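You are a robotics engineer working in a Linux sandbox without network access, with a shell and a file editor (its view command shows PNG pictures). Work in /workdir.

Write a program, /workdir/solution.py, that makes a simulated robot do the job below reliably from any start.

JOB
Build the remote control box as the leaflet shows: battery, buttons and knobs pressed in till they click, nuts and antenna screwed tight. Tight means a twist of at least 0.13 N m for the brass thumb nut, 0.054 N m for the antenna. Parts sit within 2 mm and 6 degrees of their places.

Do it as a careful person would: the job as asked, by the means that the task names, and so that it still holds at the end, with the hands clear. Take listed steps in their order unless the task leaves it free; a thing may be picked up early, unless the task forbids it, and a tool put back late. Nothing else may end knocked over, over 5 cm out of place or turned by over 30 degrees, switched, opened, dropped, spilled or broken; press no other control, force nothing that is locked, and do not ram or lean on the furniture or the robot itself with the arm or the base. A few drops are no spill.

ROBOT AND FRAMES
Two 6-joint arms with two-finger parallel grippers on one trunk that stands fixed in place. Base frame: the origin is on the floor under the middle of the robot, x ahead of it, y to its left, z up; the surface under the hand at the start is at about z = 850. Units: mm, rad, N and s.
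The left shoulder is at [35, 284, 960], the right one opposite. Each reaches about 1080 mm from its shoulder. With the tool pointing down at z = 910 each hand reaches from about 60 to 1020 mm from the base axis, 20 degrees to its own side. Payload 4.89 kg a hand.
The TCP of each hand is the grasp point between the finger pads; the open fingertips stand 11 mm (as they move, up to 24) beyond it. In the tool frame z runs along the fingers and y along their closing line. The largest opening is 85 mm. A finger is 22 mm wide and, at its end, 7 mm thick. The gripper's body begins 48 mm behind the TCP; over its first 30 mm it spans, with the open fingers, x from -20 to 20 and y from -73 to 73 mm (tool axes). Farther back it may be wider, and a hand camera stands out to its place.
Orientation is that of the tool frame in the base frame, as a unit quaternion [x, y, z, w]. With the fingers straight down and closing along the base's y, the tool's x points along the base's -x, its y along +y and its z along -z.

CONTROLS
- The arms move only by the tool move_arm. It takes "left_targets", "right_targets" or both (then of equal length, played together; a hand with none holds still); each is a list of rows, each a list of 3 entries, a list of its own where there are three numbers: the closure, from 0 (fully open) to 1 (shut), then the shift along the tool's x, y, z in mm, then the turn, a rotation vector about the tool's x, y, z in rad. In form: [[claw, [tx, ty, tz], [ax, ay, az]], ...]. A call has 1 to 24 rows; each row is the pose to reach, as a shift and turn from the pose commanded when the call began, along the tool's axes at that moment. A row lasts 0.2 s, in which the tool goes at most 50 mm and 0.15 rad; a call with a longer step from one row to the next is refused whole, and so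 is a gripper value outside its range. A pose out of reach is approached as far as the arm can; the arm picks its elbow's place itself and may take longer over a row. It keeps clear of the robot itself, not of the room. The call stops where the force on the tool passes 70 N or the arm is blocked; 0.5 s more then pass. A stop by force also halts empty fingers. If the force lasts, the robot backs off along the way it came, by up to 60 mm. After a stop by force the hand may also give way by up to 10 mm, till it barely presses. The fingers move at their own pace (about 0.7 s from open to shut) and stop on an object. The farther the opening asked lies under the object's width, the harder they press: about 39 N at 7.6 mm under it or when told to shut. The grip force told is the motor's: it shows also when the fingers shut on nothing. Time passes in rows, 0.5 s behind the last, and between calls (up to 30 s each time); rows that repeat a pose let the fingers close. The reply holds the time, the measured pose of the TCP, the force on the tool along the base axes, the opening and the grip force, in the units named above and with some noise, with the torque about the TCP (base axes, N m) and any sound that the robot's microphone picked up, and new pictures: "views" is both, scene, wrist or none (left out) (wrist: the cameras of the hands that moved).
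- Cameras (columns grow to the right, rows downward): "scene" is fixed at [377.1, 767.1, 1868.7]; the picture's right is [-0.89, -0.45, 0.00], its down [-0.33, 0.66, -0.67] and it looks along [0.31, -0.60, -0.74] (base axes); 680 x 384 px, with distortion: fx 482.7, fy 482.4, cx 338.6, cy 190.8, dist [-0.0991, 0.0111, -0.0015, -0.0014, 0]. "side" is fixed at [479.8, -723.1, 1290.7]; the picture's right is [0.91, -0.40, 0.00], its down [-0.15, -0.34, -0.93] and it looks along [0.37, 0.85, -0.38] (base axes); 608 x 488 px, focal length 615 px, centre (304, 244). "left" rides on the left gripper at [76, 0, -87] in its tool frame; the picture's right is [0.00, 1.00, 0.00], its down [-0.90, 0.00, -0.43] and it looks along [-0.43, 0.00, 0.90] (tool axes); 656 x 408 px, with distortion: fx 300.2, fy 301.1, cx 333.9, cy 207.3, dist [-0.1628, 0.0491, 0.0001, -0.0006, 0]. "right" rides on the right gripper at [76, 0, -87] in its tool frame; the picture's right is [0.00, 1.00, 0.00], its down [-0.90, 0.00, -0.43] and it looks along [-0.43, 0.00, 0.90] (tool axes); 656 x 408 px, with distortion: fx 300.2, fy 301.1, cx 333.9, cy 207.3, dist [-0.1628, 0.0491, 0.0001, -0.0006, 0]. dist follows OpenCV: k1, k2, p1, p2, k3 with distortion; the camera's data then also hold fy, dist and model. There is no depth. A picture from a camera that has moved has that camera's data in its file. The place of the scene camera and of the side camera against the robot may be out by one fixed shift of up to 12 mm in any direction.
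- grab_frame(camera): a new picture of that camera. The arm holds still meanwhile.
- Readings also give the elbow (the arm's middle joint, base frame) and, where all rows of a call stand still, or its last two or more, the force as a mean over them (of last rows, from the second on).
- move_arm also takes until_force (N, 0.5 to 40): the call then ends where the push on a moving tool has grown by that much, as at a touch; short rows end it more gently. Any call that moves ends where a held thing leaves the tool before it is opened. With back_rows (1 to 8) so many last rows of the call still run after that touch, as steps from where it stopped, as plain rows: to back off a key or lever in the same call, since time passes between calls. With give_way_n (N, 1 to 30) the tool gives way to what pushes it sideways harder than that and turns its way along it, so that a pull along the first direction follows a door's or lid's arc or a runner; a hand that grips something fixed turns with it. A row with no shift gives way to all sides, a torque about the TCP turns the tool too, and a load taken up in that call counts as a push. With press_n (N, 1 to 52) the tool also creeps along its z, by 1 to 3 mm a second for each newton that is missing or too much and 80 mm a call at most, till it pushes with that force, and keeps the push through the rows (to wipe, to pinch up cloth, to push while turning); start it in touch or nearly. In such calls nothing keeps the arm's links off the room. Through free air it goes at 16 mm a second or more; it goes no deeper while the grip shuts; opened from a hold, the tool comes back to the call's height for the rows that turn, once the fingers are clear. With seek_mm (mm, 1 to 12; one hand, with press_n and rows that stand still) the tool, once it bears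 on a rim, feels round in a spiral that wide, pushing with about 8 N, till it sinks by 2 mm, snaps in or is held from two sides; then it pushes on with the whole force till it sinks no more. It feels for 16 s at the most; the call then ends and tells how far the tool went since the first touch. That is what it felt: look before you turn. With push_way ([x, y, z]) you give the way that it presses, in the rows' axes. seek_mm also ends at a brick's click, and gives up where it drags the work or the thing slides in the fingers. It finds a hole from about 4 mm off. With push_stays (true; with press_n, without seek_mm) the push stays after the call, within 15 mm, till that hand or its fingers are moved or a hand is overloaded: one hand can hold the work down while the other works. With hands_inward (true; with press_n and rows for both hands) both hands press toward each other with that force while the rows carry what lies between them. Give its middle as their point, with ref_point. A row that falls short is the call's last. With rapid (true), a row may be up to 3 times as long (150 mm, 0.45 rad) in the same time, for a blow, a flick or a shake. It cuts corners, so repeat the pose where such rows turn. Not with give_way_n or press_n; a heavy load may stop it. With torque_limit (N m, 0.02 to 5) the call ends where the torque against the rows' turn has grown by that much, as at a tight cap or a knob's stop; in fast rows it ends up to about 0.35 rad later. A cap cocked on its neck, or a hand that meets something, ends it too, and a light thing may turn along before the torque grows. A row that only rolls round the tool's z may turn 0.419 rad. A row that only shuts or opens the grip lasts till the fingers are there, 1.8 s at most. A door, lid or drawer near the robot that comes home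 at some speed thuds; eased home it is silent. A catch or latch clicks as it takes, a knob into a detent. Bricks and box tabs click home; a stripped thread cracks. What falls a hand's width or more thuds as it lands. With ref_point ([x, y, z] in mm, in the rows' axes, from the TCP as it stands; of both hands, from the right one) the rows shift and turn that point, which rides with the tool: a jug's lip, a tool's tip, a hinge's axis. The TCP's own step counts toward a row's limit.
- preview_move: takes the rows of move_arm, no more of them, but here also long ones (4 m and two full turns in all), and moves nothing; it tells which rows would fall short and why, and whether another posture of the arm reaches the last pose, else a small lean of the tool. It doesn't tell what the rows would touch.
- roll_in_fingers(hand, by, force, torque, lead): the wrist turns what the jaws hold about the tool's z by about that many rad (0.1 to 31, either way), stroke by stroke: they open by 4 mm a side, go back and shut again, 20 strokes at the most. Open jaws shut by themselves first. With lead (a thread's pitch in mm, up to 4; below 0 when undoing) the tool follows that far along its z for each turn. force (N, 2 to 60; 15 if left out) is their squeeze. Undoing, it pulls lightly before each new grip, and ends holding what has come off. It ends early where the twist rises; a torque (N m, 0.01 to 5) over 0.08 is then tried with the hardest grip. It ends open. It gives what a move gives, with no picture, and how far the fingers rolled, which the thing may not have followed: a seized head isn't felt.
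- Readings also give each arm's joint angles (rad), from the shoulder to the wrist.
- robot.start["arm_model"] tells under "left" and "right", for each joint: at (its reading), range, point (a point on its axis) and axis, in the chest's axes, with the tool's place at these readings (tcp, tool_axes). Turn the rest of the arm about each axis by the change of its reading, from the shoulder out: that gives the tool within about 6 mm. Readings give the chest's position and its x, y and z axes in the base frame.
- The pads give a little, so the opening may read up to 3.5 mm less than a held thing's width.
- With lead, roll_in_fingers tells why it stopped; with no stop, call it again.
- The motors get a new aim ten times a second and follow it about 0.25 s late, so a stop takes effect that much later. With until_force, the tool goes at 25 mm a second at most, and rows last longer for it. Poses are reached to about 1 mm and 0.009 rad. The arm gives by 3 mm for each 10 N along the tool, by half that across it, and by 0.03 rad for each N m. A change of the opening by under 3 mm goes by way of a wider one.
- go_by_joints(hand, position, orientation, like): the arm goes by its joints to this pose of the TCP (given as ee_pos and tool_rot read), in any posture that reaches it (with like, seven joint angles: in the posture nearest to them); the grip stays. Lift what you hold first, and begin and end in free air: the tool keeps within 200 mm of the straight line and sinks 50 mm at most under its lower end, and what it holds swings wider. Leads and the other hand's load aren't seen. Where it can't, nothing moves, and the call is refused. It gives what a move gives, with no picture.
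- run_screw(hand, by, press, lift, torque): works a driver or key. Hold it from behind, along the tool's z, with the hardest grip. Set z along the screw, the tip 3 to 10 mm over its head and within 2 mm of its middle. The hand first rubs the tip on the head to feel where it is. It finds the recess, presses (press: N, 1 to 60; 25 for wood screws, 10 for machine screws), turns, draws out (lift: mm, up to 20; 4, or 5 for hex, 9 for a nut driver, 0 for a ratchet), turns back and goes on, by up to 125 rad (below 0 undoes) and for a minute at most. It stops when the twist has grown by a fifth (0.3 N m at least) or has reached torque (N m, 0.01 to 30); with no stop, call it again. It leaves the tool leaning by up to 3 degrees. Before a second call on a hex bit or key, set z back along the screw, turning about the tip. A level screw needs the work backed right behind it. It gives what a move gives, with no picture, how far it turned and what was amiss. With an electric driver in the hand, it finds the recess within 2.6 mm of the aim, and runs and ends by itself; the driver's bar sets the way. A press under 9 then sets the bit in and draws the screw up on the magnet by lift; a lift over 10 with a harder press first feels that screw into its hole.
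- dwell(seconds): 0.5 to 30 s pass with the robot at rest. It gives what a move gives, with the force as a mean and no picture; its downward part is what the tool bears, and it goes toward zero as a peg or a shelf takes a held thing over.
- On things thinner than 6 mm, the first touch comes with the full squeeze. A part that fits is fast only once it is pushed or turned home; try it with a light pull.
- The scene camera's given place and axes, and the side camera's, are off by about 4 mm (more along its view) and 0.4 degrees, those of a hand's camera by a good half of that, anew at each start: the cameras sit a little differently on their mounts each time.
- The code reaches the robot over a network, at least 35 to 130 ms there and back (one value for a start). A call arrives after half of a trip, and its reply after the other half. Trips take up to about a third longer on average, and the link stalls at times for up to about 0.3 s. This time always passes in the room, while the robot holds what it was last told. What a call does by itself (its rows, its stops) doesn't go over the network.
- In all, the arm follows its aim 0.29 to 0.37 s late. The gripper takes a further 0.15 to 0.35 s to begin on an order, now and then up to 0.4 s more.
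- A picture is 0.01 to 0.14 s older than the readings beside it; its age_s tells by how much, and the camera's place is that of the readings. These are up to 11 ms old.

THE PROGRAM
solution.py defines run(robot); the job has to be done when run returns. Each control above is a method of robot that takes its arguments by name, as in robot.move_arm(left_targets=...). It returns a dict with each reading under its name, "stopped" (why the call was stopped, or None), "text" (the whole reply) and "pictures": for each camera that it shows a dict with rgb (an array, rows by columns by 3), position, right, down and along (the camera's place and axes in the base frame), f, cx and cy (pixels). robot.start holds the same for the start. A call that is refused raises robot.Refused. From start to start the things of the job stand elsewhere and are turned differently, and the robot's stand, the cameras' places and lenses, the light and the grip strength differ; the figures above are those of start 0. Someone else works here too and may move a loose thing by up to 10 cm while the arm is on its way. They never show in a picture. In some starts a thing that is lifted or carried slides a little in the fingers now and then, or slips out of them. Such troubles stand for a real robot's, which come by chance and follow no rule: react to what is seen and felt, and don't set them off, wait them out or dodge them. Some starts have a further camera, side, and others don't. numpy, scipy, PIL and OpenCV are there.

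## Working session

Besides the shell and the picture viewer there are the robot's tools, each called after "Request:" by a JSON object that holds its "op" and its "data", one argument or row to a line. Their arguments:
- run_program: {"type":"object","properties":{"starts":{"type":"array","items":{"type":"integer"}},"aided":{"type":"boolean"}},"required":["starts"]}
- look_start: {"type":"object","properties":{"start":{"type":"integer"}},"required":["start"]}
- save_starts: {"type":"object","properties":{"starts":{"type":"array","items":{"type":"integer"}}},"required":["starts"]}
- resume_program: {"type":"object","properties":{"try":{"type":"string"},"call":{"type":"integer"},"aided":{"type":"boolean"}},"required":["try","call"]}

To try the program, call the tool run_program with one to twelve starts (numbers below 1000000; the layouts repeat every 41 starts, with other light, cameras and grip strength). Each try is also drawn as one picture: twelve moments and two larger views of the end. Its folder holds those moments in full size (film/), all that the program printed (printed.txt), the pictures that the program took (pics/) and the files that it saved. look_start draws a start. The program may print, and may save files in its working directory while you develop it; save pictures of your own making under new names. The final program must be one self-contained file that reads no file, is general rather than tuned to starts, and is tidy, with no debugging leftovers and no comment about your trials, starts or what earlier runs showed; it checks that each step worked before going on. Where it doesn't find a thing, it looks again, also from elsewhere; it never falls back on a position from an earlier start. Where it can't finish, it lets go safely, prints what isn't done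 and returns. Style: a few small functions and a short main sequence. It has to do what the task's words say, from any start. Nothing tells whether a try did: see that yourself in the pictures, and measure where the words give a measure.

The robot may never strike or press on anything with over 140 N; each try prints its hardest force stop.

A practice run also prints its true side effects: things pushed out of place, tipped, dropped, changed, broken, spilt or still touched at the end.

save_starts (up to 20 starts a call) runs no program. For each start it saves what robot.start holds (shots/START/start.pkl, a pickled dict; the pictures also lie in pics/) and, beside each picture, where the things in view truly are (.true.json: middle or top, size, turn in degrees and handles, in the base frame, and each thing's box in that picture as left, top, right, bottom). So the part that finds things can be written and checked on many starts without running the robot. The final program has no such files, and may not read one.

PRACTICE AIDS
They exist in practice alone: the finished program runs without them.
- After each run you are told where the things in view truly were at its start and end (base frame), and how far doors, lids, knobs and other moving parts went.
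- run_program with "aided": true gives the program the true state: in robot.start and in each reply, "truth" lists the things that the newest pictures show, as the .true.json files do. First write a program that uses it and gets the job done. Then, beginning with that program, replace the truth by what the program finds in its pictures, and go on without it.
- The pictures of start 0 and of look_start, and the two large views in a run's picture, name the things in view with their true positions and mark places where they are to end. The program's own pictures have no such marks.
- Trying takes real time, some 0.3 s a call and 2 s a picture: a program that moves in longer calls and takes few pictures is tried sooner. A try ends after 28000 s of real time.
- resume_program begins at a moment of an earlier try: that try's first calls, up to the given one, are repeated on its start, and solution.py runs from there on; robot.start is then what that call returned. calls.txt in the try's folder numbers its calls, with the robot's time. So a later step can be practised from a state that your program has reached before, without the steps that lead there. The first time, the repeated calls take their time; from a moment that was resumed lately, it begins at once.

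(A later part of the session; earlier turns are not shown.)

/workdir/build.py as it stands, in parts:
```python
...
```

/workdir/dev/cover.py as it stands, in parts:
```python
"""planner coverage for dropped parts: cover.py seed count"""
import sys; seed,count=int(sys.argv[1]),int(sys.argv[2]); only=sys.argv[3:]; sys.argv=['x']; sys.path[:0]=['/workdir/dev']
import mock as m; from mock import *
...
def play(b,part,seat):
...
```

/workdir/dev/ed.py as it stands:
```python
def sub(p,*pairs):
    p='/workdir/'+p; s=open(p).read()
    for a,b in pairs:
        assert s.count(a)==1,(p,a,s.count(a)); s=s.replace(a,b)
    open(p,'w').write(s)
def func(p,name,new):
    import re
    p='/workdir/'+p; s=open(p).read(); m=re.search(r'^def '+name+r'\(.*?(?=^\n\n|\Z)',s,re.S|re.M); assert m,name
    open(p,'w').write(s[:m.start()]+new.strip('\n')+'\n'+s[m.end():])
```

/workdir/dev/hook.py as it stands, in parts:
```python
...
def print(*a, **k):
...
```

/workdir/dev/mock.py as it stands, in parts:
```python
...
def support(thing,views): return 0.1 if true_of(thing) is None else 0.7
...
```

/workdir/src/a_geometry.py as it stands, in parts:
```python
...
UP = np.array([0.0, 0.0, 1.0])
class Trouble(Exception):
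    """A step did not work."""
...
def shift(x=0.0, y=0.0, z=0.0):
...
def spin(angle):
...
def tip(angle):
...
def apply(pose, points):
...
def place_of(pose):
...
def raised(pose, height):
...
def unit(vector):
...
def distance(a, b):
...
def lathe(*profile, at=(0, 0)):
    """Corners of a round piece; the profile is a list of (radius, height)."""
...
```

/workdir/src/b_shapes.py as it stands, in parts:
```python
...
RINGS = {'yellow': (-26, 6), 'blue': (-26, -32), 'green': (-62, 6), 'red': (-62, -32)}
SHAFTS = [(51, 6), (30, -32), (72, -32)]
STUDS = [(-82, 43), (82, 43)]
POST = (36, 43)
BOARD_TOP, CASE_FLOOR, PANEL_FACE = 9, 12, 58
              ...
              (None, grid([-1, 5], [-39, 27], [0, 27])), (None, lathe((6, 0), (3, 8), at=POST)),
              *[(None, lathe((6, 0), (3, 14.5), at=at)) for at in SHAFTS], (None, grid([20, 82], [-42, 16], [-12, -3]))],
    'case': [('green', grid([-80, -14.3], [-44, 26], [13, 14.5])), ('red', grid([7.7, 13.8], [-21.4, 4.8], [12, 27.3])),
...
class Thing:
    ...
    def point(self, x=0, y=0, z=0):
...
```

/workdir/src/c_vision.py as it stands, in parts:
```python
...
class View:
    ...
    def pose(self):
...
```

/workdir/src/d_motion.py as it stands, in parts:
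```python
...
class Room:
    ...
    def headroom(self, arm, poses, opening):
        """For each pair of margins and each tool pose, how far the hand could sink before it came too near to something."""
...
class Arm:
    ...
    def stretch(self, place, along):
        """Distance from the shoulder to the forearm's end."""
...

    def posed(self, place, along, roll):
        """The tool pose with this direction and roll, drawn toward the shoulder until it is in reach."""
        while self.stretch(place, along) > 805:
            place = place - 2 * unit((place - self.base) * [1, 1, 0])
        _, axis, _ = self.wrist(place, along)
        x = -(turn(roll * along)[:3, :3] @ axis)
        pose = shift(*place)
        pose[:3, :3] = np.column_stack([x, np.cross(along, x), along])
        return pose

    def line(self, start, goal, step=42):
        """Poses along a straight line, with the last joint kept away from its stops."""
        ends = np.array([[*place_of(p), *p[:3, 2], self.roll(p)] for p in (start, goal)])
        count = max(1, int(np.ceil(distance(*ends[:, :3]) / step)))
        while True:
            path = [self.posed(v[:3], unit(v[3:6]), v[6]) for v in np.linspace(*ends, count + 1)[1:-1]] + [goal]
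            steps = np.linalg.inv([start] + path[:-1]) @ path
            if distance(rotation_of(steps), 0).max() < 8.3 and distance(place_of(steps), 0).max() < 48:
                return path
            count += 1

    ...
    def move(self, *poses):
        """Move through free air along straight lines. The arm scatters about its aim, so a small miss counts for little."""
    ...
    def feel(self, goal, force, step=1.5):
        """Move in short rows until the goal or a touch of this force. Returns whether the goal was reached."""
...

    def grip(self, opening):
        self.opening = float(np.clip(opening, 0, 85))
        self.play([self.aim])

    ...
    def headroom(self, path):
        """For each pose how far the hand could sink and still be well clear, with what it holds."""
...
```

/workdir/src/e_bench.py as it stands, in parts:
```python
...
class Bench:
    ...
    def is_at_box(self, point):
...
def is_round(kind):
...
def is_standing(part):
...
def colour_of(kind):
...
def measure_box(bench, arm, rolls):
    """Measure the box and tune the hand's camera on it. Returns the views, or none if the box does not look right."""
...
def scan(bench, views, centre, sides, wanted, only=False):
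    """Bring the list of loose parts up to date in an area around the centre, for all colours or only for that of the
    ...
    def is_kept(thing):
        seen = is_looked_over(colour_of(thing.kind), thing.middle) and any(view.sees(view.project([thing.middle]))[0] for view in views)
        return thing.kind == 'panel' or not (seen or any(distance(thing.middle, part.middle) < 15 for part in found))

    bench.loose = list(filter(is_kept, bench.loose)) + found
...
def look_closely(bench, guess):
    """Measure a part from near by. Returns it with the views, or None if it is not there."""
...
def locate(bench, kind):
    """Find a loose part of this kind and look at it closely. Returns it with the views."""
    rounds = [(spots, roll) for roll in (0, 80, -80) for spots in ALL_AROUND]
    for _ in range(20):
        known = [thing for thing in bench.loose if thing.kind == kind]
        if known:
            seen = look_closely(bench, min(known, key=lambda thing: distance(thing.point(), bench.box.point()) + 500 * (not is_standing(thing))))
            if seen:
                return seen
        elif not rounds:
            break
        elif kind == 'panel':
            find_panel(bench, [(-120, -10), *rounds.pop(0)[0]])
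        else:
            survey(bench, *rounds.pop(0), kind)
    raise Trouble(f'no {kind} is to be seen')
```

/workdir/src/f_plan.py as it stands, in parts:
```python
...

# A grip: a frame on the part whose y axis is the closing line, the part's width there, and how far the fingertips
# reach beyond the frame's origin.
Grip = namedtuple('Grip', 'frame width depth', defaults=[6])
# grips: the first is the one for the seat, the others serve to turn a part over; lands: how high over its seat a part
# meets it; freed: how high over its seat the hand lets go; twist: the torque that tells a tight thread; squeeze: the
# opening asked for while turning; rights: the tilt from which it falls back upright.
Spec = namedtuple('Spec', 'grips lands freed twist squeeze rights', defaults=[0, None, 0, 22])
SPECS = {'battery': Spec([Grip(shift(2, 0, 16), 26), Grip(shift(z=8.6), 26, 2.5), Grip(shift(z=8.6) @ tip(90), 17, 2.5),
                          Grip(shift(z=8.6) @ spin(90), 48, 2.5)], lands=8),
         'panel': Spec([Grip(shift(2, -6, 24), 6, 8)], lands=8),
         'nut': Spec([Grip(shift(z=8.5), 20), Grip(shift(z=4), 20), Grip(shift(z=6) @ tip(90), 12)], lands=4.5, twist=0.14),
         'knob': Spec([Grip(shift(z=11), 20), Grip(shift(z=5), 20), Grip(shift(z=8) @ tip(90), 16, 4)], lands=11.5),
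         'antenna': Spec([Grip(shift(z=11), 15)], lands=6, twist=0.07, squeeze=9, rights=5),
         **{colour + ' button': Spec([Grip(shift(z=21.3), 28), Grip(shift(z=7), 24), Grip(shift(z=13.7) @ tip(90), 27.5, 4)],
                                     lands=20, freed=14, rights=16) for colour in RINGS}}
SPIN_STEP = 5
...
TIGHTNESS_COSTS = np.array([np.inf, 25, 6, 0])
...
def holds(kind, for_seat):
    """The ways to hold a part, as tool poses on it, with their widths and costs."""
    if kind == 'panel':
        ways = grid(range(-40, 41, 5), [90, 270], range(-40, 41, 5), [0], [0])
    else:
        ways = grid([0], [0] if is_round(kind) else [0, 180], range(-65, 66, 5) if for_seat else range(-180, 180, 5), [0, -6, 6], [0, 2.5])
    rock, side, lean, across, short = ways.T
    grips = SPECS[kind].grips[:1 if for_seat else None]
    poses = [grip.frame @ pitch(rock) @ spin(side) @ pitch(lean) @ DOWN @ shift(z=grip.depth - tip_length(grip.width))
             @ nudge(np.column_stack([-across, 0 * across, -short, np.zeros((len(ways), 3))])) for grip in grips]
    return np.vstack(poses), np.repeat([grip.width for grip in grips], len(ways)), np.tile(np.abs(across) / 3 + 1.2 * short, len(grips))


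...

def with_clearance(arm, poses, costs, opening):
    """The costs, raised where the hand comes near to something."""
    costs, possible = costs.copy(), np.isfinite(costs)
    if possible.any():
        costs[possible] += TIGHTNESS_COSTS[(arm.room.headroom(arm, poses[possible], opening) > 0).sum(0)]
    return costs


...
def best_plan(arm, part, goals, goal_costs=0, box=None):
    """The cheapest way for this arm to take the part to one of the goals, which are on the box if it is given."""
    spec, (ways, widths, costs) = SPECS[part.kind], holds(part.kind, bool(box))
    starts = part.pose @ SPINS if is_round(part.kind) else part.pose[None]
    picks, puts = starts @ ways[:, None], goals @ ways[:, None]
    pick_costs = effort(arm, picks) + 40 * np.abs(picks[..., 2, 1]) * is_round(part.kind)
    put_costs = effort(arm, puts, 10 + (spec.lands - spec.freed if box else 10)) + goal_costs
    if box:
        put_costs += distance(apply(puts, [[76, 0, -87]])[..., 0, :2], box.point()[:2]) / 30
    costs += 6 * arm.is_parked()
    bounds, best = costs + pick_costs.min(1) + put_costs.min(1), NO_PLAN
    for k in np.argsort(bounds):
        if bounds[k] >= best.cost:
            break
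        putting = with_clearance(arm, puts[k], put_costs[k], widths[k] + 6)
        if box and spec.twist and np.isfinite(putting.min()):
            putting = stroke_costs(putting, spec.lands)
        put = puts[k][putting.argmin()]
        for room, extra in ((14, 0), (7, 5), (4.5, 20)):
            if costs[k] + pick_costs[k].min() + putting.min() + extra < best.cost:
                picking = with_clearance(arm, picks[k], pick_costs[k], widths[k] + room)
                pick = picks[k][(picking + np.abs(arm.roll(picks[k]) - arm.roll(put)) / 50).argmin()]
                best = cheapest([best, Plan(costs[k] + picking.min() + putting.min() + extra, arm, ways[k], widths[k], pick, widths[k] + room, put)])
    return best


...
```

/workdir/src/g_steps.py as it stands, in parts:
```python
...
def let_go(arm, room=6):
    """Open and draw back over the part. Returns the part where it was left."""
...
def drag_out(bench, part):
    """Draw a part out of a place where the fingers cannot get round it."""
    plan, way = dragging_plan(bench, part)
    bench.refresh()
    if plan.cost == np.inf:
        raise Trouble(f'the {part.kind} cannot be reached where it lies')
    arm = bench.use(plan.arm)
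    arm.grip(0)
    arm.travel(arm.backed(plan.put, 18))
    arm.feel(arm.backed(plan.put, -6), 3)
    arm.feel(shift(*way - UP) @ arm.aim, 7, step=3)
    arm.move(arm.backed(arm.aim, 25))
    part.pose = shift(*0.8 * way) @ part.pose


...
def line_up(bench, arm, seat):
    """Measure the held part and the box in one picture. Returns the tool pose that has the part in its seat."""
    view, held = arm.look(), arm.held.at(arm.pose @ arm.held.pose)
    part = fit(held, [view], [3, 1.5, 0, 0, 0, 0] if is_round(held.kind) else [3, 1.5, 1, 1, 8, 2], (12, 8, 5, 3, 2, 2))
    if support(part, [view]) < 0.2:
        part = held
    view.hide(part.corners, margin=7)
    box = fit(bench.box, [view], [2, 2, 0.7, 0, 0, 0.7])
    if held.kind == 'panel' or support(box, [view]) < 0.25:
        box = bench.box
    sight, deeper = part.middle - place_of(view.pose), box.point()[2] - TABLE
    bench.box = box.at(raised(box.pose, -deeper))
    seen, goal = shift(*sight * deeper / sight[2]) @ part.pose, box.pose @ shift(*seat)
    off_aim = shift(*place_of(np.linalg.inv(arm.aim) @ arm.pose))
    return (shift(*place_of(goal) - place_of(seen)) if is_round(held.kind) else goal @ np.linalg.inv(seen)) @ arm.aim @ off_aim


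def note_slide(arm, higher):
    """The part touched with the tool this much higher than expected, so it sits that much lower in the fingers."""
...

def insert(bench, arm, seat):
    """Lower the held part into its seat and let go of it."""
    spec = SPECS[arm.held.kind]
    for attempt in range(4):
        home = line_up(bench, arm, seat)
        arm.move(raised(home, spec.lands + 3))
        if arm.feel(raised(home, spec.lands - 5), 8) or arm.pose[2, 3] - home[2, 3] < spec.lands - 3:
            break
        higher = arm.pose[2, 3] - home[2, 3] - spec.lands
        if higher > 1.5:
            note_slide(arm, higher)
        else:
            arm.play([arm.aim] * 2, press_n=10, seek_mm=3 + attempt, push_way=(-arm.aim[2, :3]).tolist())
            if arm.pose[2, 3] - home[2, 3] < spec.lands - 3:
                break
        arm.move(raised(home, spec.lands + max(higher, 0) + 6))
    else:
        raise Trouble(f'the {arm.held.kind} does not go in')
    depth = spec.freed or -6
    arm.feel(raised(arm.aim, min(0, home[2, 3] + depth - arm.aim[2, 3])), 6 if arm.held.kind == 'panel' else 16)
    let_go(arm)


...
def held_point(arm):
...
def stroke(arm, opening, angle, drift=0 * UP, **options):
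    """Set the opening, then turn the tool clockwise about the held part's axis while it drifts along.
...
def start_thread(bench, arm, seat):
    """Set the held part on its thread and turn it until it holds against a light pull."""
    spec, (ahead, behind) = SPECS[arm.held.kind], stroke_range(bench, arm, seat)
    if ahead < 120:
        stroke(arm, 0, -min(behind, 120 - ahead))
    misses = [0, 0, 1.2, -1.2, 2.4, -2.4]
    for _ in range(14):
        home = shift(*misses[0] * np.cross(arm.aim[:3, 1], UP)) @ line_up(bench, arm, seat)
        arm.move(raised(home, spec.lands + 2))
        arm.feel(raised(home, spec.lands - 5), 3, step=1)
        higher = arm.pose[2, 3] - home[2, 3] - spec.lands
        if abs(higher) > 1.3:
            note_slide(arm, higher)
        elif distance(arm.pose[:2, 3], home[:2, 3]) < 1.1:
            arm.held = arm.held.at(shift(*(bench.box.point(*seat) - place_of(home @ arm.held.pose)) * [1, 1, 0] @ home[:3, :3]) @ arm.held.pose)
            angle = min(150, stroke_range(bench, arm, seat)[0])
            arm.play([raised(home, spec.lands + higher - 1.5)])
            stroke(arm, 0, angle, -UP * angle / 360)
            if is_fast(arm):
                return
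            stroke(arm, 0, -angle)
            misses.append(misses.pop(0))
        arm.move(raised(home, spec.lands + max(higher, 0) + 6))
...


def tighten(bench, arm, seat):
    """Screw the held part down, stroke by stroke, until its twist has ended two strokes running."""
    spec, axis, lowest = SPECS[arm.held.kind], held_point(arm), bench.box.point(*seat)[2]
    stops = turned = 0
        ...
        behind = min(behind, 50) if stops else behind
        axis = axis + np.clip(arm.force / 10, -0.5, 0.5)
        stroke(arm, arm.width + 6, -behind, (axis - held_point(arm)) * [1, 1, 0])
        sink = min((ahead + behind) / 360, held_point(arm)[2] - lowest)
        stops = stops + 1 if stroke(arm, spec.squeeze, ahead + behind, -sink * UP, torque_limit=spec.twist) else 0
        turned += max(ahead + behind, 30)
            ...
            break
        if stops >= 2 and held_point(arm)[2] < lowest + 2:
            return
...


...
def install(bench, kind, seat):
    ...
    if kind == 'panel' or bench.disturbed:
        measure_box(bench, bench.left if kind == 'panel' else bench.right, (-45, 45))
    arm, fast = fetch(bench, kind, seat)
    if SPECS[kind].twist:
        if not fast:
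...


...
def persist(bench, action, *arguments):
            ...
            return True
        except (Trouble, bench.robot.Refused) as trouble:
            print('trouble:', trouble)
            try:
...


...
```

```bash
cd /workdir && cat > /tmp/e1.py <<'E'
import sys; sys.path.insert(0,'/workdir/dev')
from ed import *
sub('src/b_shapes.py',
 ("SHAFTS = [(51, 6), (30, -32), (72, -32)]\nSTUDS = [(-82, 43), (82, 43)]\nPOST = (36, 43)", "SHAFTS = [(51, 6), (30, -33), (72, -33)]\nSTUDS = [(-82, 44), (82, 44)]\nPOST = (36, 42.6)"),
 ("lathe((6, 0), (3, 14.5), at=at)", "lathe((6, 0), (3, 18), at=at)"))
sub('src/d_motion.py',
 ("def posed(self, place, along, roll):", "def posed(self, place, along, roll, limit=805):"),
 ("while self.stretch(place, along) > 805:", "while self.stretch(place, along) > limit:"),
 ("""        count = max(1, int(np.ceil(distance(*ends[:, :3]) / step)))
""", """        count = max(1, int(np.ceil(distance(*ends[:, :3]) / step)))
        limit = max(805, *self.stretch(ends[:, :3], ends[:, 3:6]) + 1)
"""),
 ("self.posed(v[:3], unit(v[3:6]), v[6]) for v", "self.posed(v[:3], unit(v[3:6]), v[6], limit) for v"))
sub('src/e_bench.py',
 ("""        return thing.kind == 'panel' or not (seen or any(distance(thing.middle, part.middle) < 15 for part in found))
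""", """        renewed = any(colour_of(part.kind) == colour_of(thing.kind) and distance(thing.middle, part.middle) < 15 for part in found)
        return thing.kind == 'panel' or not (seen or renewed)
"""),
 ("""            seen = look_closely(bench, min(known, key=lambda thing: distance(thing.point(), bench.box.point()) + 500 * (not is_standing(thing))))
""", """            seen = look_closely(bench, min(known, key=lambda thing: (not bench.is_at_box(thing.middle), not is_standing(thing),
                                                                     distance(thing.middle, bench.box.point()))))
"""))
sub('src/f_plan.py',
 ("""# A grip: a frame on the part whose y axis is the closing line, the part's width there, and how far the fingertips
# reach beyond the frame's origin.
Grip = namedtuple('Grip', 'frame width depth', defaults=[6])
# grips: the first is the one for the seat, the others serve to turn a part over; lands: how high over its seat a part
# meets it; freed: how high over its seat the hand lets go; twist: the torque that tells a tight thread; squeeze: the
# opening asked for while turning; rights: the tilt from which it falls back upright.
Spec = namedtuple('Spec', 'grips lands freed twist squeeze rights', defaults=[0, None, 0, 22])
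SPECS = {'battery': Spec([Grip(shift(2, 0, 16), 26), Grip(shift(z=8.6), 26, 2.5), Grip(shift(z=8.6) @ tip(90), 17, 2.5),
                          Grip(shift(z=8.6) @ spin(90), 48, 2.5)], lands=8),
         'panel': Spec([Grip(shift(2, -6, 24), 6, 8)], lands=8),
""", """# A grip: a frame on the part whose y axis is the closing line, the part's width there, how far the fingertips reach
# beyond the frame's origin, and how much less will do where room is short.
Grip = namedtuple('Grip', 'frame width depth spare', defaults=[6, 2.5])
# grips: the first is the one for the seat, the others serve to turn a part over; lands: how high over its seat a part
# meets it; enters: from which height on the seat guides it; freed: how high over its seat the hand lets go; twist: the
# torque that tells a tight thread; squeeze: the opening asked for while turning; rights: the tilt from which it falls
# back upright; shows: the least share of its outline that is seen in the hand.
Spec = namedtuple('Spec', 'grips lands enters freed twist squeeze rights shows', defaults=[5, 0, None, 0, 22, 0.25])
SPECS = {'battery': Spec([Grip(shift(2, 0, 16), 26, spare=0), Grip(shift(z=8.6), 26, 2.5), Grip(shift(z=8.6) @ tip(90), 17, 2.5),
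                          Grip(shift(z=8.6) @ spin(90), 48, 2.5)], lands=8),
         'panel': Spec([Grip(shift(2, -6, 24), 6, 8)], lands=8),
"""),
 ("16, 4)], lands=11.5),", "16, 4)], lands=15, enters=8),"),
 ("lands=20, freed=14, rights=16)", "lands=20, enters=17, freed=14, rights=16, shows=0.1)"),
 ("[0, -6, 6], [0, 2.5])", "[0, -6, 6], [0, 1])"),
 ("np.column_stack([-across, 0 * across, -short, np.zeros((len(ways), 3))])", "np.column_stack([-across, 0 * across, -short * grip.spare, np.zeros((len(ways), 3))])"),
 ("np.abs(across) / 3 + 1.2 * short", "np.abs(across) / 3 + 4 * short"),
 ("""        put_costs += distance(apply(puts, [[76, 0, -87]])[..., 0, :2], box.point()[:2]) / 30
""", """        put_costs += distance(apply(puts, [[76, 0, -87]])[..., 0, :2], box.point()[:2]) / 30
    if not is_round(part.kind):
        put_costs += np.maximum(arm.stretch(place_of(puts), puts[..., :3, 2]) - 775, 0) / 3
"""),
 ("""def with_clearance(arm, poses, costs, opening):
    \"\"\"The costs, raised where the hand comes near to something.\"\"\"
""", """def with_clearance(arm, poses, costs, *openings):
    \"\"\"The costs, raised where the hand comes near to something at any of the openings.\"\"\"
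"""),
 ("""        costs[possible] += TIGHTNESS_COSTS[(arm.room.headroom(arm, poses[possible], opening) > 0).sum(0)]
""", """        clear = np.all([arm.room.headroom(arm, poses[possible], opening) > 0 for opening in openings], axis=0)
        costs[possible] += TIGHTNESS_COSTS[clear.sum(0)]
"""),
 ("pick_costs[k], widths[k] + room)\n", "pick_costs[k], widths[k] + room, widths[k])\n"))
sub('src/g_steps.py',
 ("""    arm.feel(shift(*way - UP) @ arm.aim, 7, step=3)
""", """    arm.bear_down(arm.line(arm.aim, shift(*way) @ arm.aim, 2.5), 4)
"""),
 ("[3, 1.5, 1, 1, 8, 2], (12, 8, 5, 3, 2, 2))\n    if support(part, [view]) < 0.2:\n        part = held\n",
  "[3, 1.5, 1, 1, 8 if held.kind == 'panel' else 1.5, 2], (12, 8, 5, 3, 2, 2))\n    if support(part, [view]) < SPECS[held.kind].shows:\n        raise Trouble(f'the {held.kind} has shifted in the fingers')\n"),
 ("if abs(higher) > 1.3:", "if higher > 2.2:"),
 ("""        measure_box(bench, bench.left if kind == 'panel' else bench.right, (-45, 45))
""", """        views = measure_box(bench, bench.left if kind == 'panel' else bench.right, (-45, 45))
        if views and kind != 'panel':
            scan(bench, views, bench.box.point(), (100, 63), kind, only=True)
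"""),
 ("""        except (Trouble, bench.robot.Refused) as trouble:
            print('trouble:', trouble)""", """        except Exception as trouble:
            print('trouble:', trouble)"""),
 ("""            except (Trouble, bench.robot.Refused) as trouble:
                print('trouble in""", """            except Exception as trouble:
                print('trouble in"""))
sub('src/d_motion.py',
 ("""    def grip(self, opening):
""", """    def bear_down(self, poses, force, **options):
        \"\"\"Run through the poses while pressing downward with this force.\"\"\"
        self.play(poses, press_n=force, push_way=(-self.aim[2, :3]).tolist(), **options)

    def grip(self, opening):
"""))
func('src/g_steps.py','insert','''
def insert(bench, arm, seat):
    """Lower the held part into its seat, feeling round for it where it catches, and let go of it."""
    spec = SPECS[arm.held.kind]
    for attempt in range(5):
        home = line_up(bench, arm, seat)
        arm.move(raised(home, spec.lands + 3))
        arm.feel(raised(home, spec.enters - 3), 8)
        height = arm.pose[2, 3] - home[2, 3]
        if height > spec.lands + 2:
            note_slide(arm, height - spec.lands)
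        elif height > spec.enters:
            arm.bear_down([arm.aim] * 2, 12, seek_mm=3 + attempt)
        if arm.pose[2, 3] - home[2, 3] <= spec.enters:
            break
        arm.move(raised(home, max(height, spec.lands) + 6))
    else:
        raise Trouble(f'the {arm.held.kind} does not go in')
    depth = spec.freed or -6
    arm.feel(raised(arm.aim, min(0, home[2, 3] + depth - arm.aim[2, 3])), 6 if arm.held.kind == 'panel' else 16)
    let_go(arm)
''')
sub('src/g_steps.py',
 ("""        axis = axis + np.clip(arm.force / 10, -0.5, 0.5)
        stroke(arm, arm.width + 6, -behind, (axis - held_point(arm)) * [1, 1, 0])
        sink = min((ahead + behind) / 360, held_point(arm)[2] - lowest)
""", """        foot = np.append(foot[:2] + np.clip(arm.force[:2] / 10, -0.5, 0.5), min(foot[2], held_point(arm)[2]))
        stroke(arm, arm.width + 6, -behind, foot - held_point(arm))
        sink = min((ahead + behind) / 360, foot[2] - lowest)
"""),
 ("spec, axis, lowest = SPECS[arm.held.kind]", "spec, foot, lowest = SPECS[arm.held.kind]"),
 ("if stops >= 2 and held_point(arm)[2] < lowest + 2:", "if stops >= 2 and min(foot[2], held_point(arm)[2]) < lowest + 2:"))
E
python3 /tmp/e1.py && grep -n "def stroke_range" -A14 src/g_steps.py | head -5; cat dev/mock.py | head -60; cat dev/cover.py
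```

```text
168:def stroke_range(bench, arm, seat):
169-    """How far the tool can turn clockwise and back about the held part's axis, all the way down to its seat."""
170-    spec, foot = SPECS[arm.held.kind], held_point(arm)
171-    poses = shift(*foot[:2], bench.box.point(*seat)[2] + 2) @ SPINS @ shift(*-foot) @ arm.aim
172-    costs = with_clearance(arm, poses, effort(arm, poses, spec.lands), arm.width + 6)
"""Rough stand-in for the robot and for vision, to catch exceptions in the steps and to time them."""
import sys,os; os.environ['OMP_NUM_THREADS']='1'; sys.path[:0]=['/workdir/dev','/workdir']; os.chdir('/workdir')
import pickle,glob,time,traceback,tab
for f in sorted(glob.glob('/workdir/src/*.py')): exec(compile(open(f).read(),f,'exec'))
np.set_printoptions(precision=1,suppress=True,linewidth=200)
class Refused(Exception): pass
def W(p): return SPECS[p.kind].grips[0].width
def kind_of(name):
    return {'brass thumb nut':'nut','encoder knob':'knob','nine-volt battery':'battery','front panel':'panel','antenna':'antenna','control case':'case'}.get(name, name.replace(' push','') if 'push button' in name else None)
def world(s):
    T=list(tab.truth(s).values()); rng=np.random.default_rng(s)
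    a=[t for t in T if t['name']=='antenna'][0]
    C=shift(*a['centre'][:2],850)@spin(a['yaw'])@shift(-285,-2); parts=[]
    for t in T:
        k=kind_of(t['name'])
        if k in (None,'case'): continue
        tilt=t.get('tilt',0); R=spin(t['yaw'])
        if tilt>2: R=R@(turn([tilt,0,0]) if k=='battery' else pitch(tilt)) if k!='panel' else R@pitch(-tilt*0.7)
        c=Thing(k,np.eye(4)).corners; mid=(c.min(0)+c.max(0))/2
        p=Thing(k,shift(*t['centre'])@R@shift(*-mid))
        if k!='panel':
            x,y,_=place_of(np.linalg.inv(C)@p.pose); fl=859 if abs(x)<312 and abs(y)<92 else 850
            if tilt<=2 or tilt>60: p=p.at(raised(p.pose,fl-p.corners[:,2].min()))
        parts.append(p)
    for k,n in [('battery',1),('panel',1),('nut',2),('knob',3),*[(c+' button',1) for c in RINGS]]:
        for _ in range(n-sum(p.kind==k for p in parts)):
            while True:
                q=C@shift(rng.uniform(130,450),rng.uniform(-100,80),0) if k!='panel' else C@shift(-215,-20,22)
                if k=='panel' or all(distance(place_of(q)[:2],p.point()[:2])>55 for p in parts): break
            x=place_of(np.linalg.inv(C)@q)[0]
            parts.append(Thing(k,raised(q,9*(x<312)) if k!='panel' else q))
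    return C,parts
class Mock:
    Refused=Refused
    def __init__(s,start):
        s.start=pickle.load(open(f'/workdir/shots/{start}/start.pkl','rb')); s.clock=0; s.T={}; s.gap={}; s.calls=0; s.pics=0; s.held={}; s.tq=0; s.F=0
        s.C,s.parts=world(start)
        for p in s.parts: p.turned=0; p.home=False
        for n in ('left','right'):
            T=np.eye(4); T[:3,3]=s.start[n+'_ee_pos']; T[:3,:3]=Rotation.from_quat(s.start[n+'_tool_rot']).as_matrix(); s.T[n]=T; s.gap[n]=85; s.held[n]=None
    def reply(s,stopped=None,text=''):
        r=dict(clock=round(s.clock,1),stopped=stopped,text=text)
        for n,T in s.T.items():
            r.update({n+'_ee_pos':T[:3,3].tolist(),n+'_tool_rot':Rotation.from_matrix(T[:3,:3]).as_quat().tolist(),n+'_contact_force':[0,0,s.F],n+'_ft_torque':[0,0,s.tq],n+'_finger_gap':s.gap[n],n+'_finger_force':0})
        return r
    def seat(s,p):
        for k,seat in STEPS:
            q=place_of(s.C@shift(*seat))
            if k==p.kind and distance(q[:2],p.point()[:2])<2: return q
    def rest(s,p):
        q=s.seat(p)
        if q is None:
            x,y,_=place_of(np.linalg.inv(s.C)@p.pose); return p.point()[2]-p.corners[:,2].min()+(859 if abs(x)<312 and abs(y)<92 else 850)
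        return q[2]+(max(0,SPECS[p.kind].lands-p.turned/360) if SPECS[p.kind].twist else 0)
    def move_arm(s,left_targets=None,right_targets=None,**k):
        s.calls+=1; stopped=None; text=''; s.F=0
        for n,rows in (('left',left_targets),('right',right_targets)):
            if rows is None: continue
            assert 1<=len(rows)<=24
            T0=s.T[n]; last=np.eye(4); m=3 if k.get('rapid') else 1; Ds=[]
"""planner coverage for dropped parts: cover.py seed count"""
import sys; seed,count=int(sys.argv[1]),int(sys.argv[2]); only=sys.argv[3:]; sys.argv=['x']; sys.path[:0]=['/workdir/dev']
import mock as m; from mock import *
rng=np.random.default_rng(seed)
def setup(s,step):
    m.M=M=Mock(s); b=Bench(M); b.furnish(M.C,[M.C@LEAFLET]); parts=list(M.parts)
    for kind,seat in STEPS[:step]:
        b.box=(Thing('closed case',b.box.pose) if kind=='panel' else b.box).joined(kind,seat); b.seats.append(seat); parts.remove([p for p in parts if p.kind==kind][0])
    part=[p for p in parts if p.kind==STEPS[step][0]][0]; parts.remove(part); b.loose=parts; b.refresh(); return b,part
def settle(b,part):
    up=np.degrees(np.arccos(np.clip(part.pose[2,2],-1,1)))
    if 60<up<120: z=part.pose[:3,2]; return b.rested(part.kind,turn(unit(np.cross(UP,z))*(87+3*(part.kind=='battery')-up))@shift(*-part.point())@part.pose,part.middle)
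    if up<40: x=part.pose[:3,0]; return b.rested(part.kind,spin(np.degrees(np.arctan2(x[1],x[0]))),part.middle)
    return part
def play(b,part,seat):
    out=[]
    for _ in range(5):
        b.loose.append(part); plan,direct=next_move(b,part,seat); b.loose.remove(part)
        if plan.cost==np.inf:
            plan,way=dragging_plan(b,part)
            if plan.cost==np.inf: return out+['STUCK']
            out.append(f'DRAG{plan.cost:.0f}:{tilt_of(plan.put):.0f}{(way@b.box.pose[:3,:3])[:2].round()}'); part=part.at(shift(*0.8*way)@part.pose); continue
        if direct: return out+[f'seat{plan.cost:.0f}']
        part=part.at(plan.put@np.linalg.inv(plan.hold)); out.append(f'{plan.arm.name[0]}{plan.cost:.0f}:{tilt_of(plan.pick):.0f}/{tilt_of(plan.put):.0f}>{np.degrees(np.arccos(np.clip(part.pose[2,2],-1,1))):.0f}'); part=settle(b,part)
    return out+['LOOP']
if __name__=='__main__':
  for _ in range(count):
    s=int(rng.integers(40)); step=int(rng.choice([i for i in (0,2,3,4,7,8,10,11) if not only or any(o in STEPS[i][0] for o in only)])); b,src=setup(s,step); kind,seat=STEPS[step]
    for _ in range(200):
        u=rng.random(); place=src.point()*(1-u)+b.box.point(*seat)*u+np.append(rng.normal(0,25,2),0)
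        post=rng.choice(['up','down','lie','lie']) if kind!='antenna' else 'lie'
        part=b.rested(kind,spin(rng.uniform(0,360))@{'up':tip(0),'down':tip(180),'lie':tip(87 if is_round(kind) else 90)}[post],place)
        pts=np.vstack([part.corners,part.middle]); fl=b.floor(pts)
        if np.ptp(fl)<1 and (pts[:,2]-b.room.above(pts,1)-fl).max()<2: break
    t=time.process_time(); r=play(b,part,seat)
    print(s,kind[-6:],post,b.local(part.middle).round(0),*r,f'cpu {time.process_time()-t:.0f}',flush=True)
```

```bash
cd /workdir && diff -r old/src_020 src | grep -c '^[<>]'; sed -n '/^def tighten/,/^# ---/p' src/g_steps.py; (timeout 500 python3 dev/mock.py 3 2>&1 | tail -8) & (timeout 500 python3 dev/mock.py 20 2>&1 | tail -8); wait
```

```text
110
def tighten(bench, arm, seat):
    """Screw the held part down, stroke by stroke, until its twist has ended two strokes running."""
    spec, foot, lowest = SPECS[arm.held.kind], held_point(arm), bench.box.point(*seat)[2]
    stops = turned = 0
    while turned < 360 * (spec.lands + 4):
        ahead, behind = stroke_range(bench, arm, seat)
        behind = min(behind, 50) if stops else behind
        foot = np.append(foot[:2] + np.clip(arm.force[:2] / 10, -0.5, 0.5), min(foot[2], held_point(arm)[2]))
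        stroke(arm, arm.width + 6, -behind, foot - held_point(arm))
        sink = min((ahead + behind) / 360, foot[2] - lowest)
        stops = stops + 1 if stroke(arm, spec.squeeze, ahead + behind, -sink * UP, torque_limit=spec.twist) else 0
        turned += max(ahead + behind, 30)
        if arm.gap < arm.width - 4:
            break
        if stops >= 2 and min(foot[2], held_point(arm)[2]) < lowest + 2:
            return
    raise Trouble(f'the {arm.held.kind} did not screw down')


# ---------------------------------------------------------------- the job
the box is built
== start 20 clock 737 calls 295 pics 63 cpu 41 not home []
the box is built
== start 3 clock 718 calls 305 pics 71 cpu 59 not home []
```

```bash
cd /workdir && cp -r src old/src_021 && NOSKIP=1 python3 build.py dev 99 2300
```

```text
1523 lines
```

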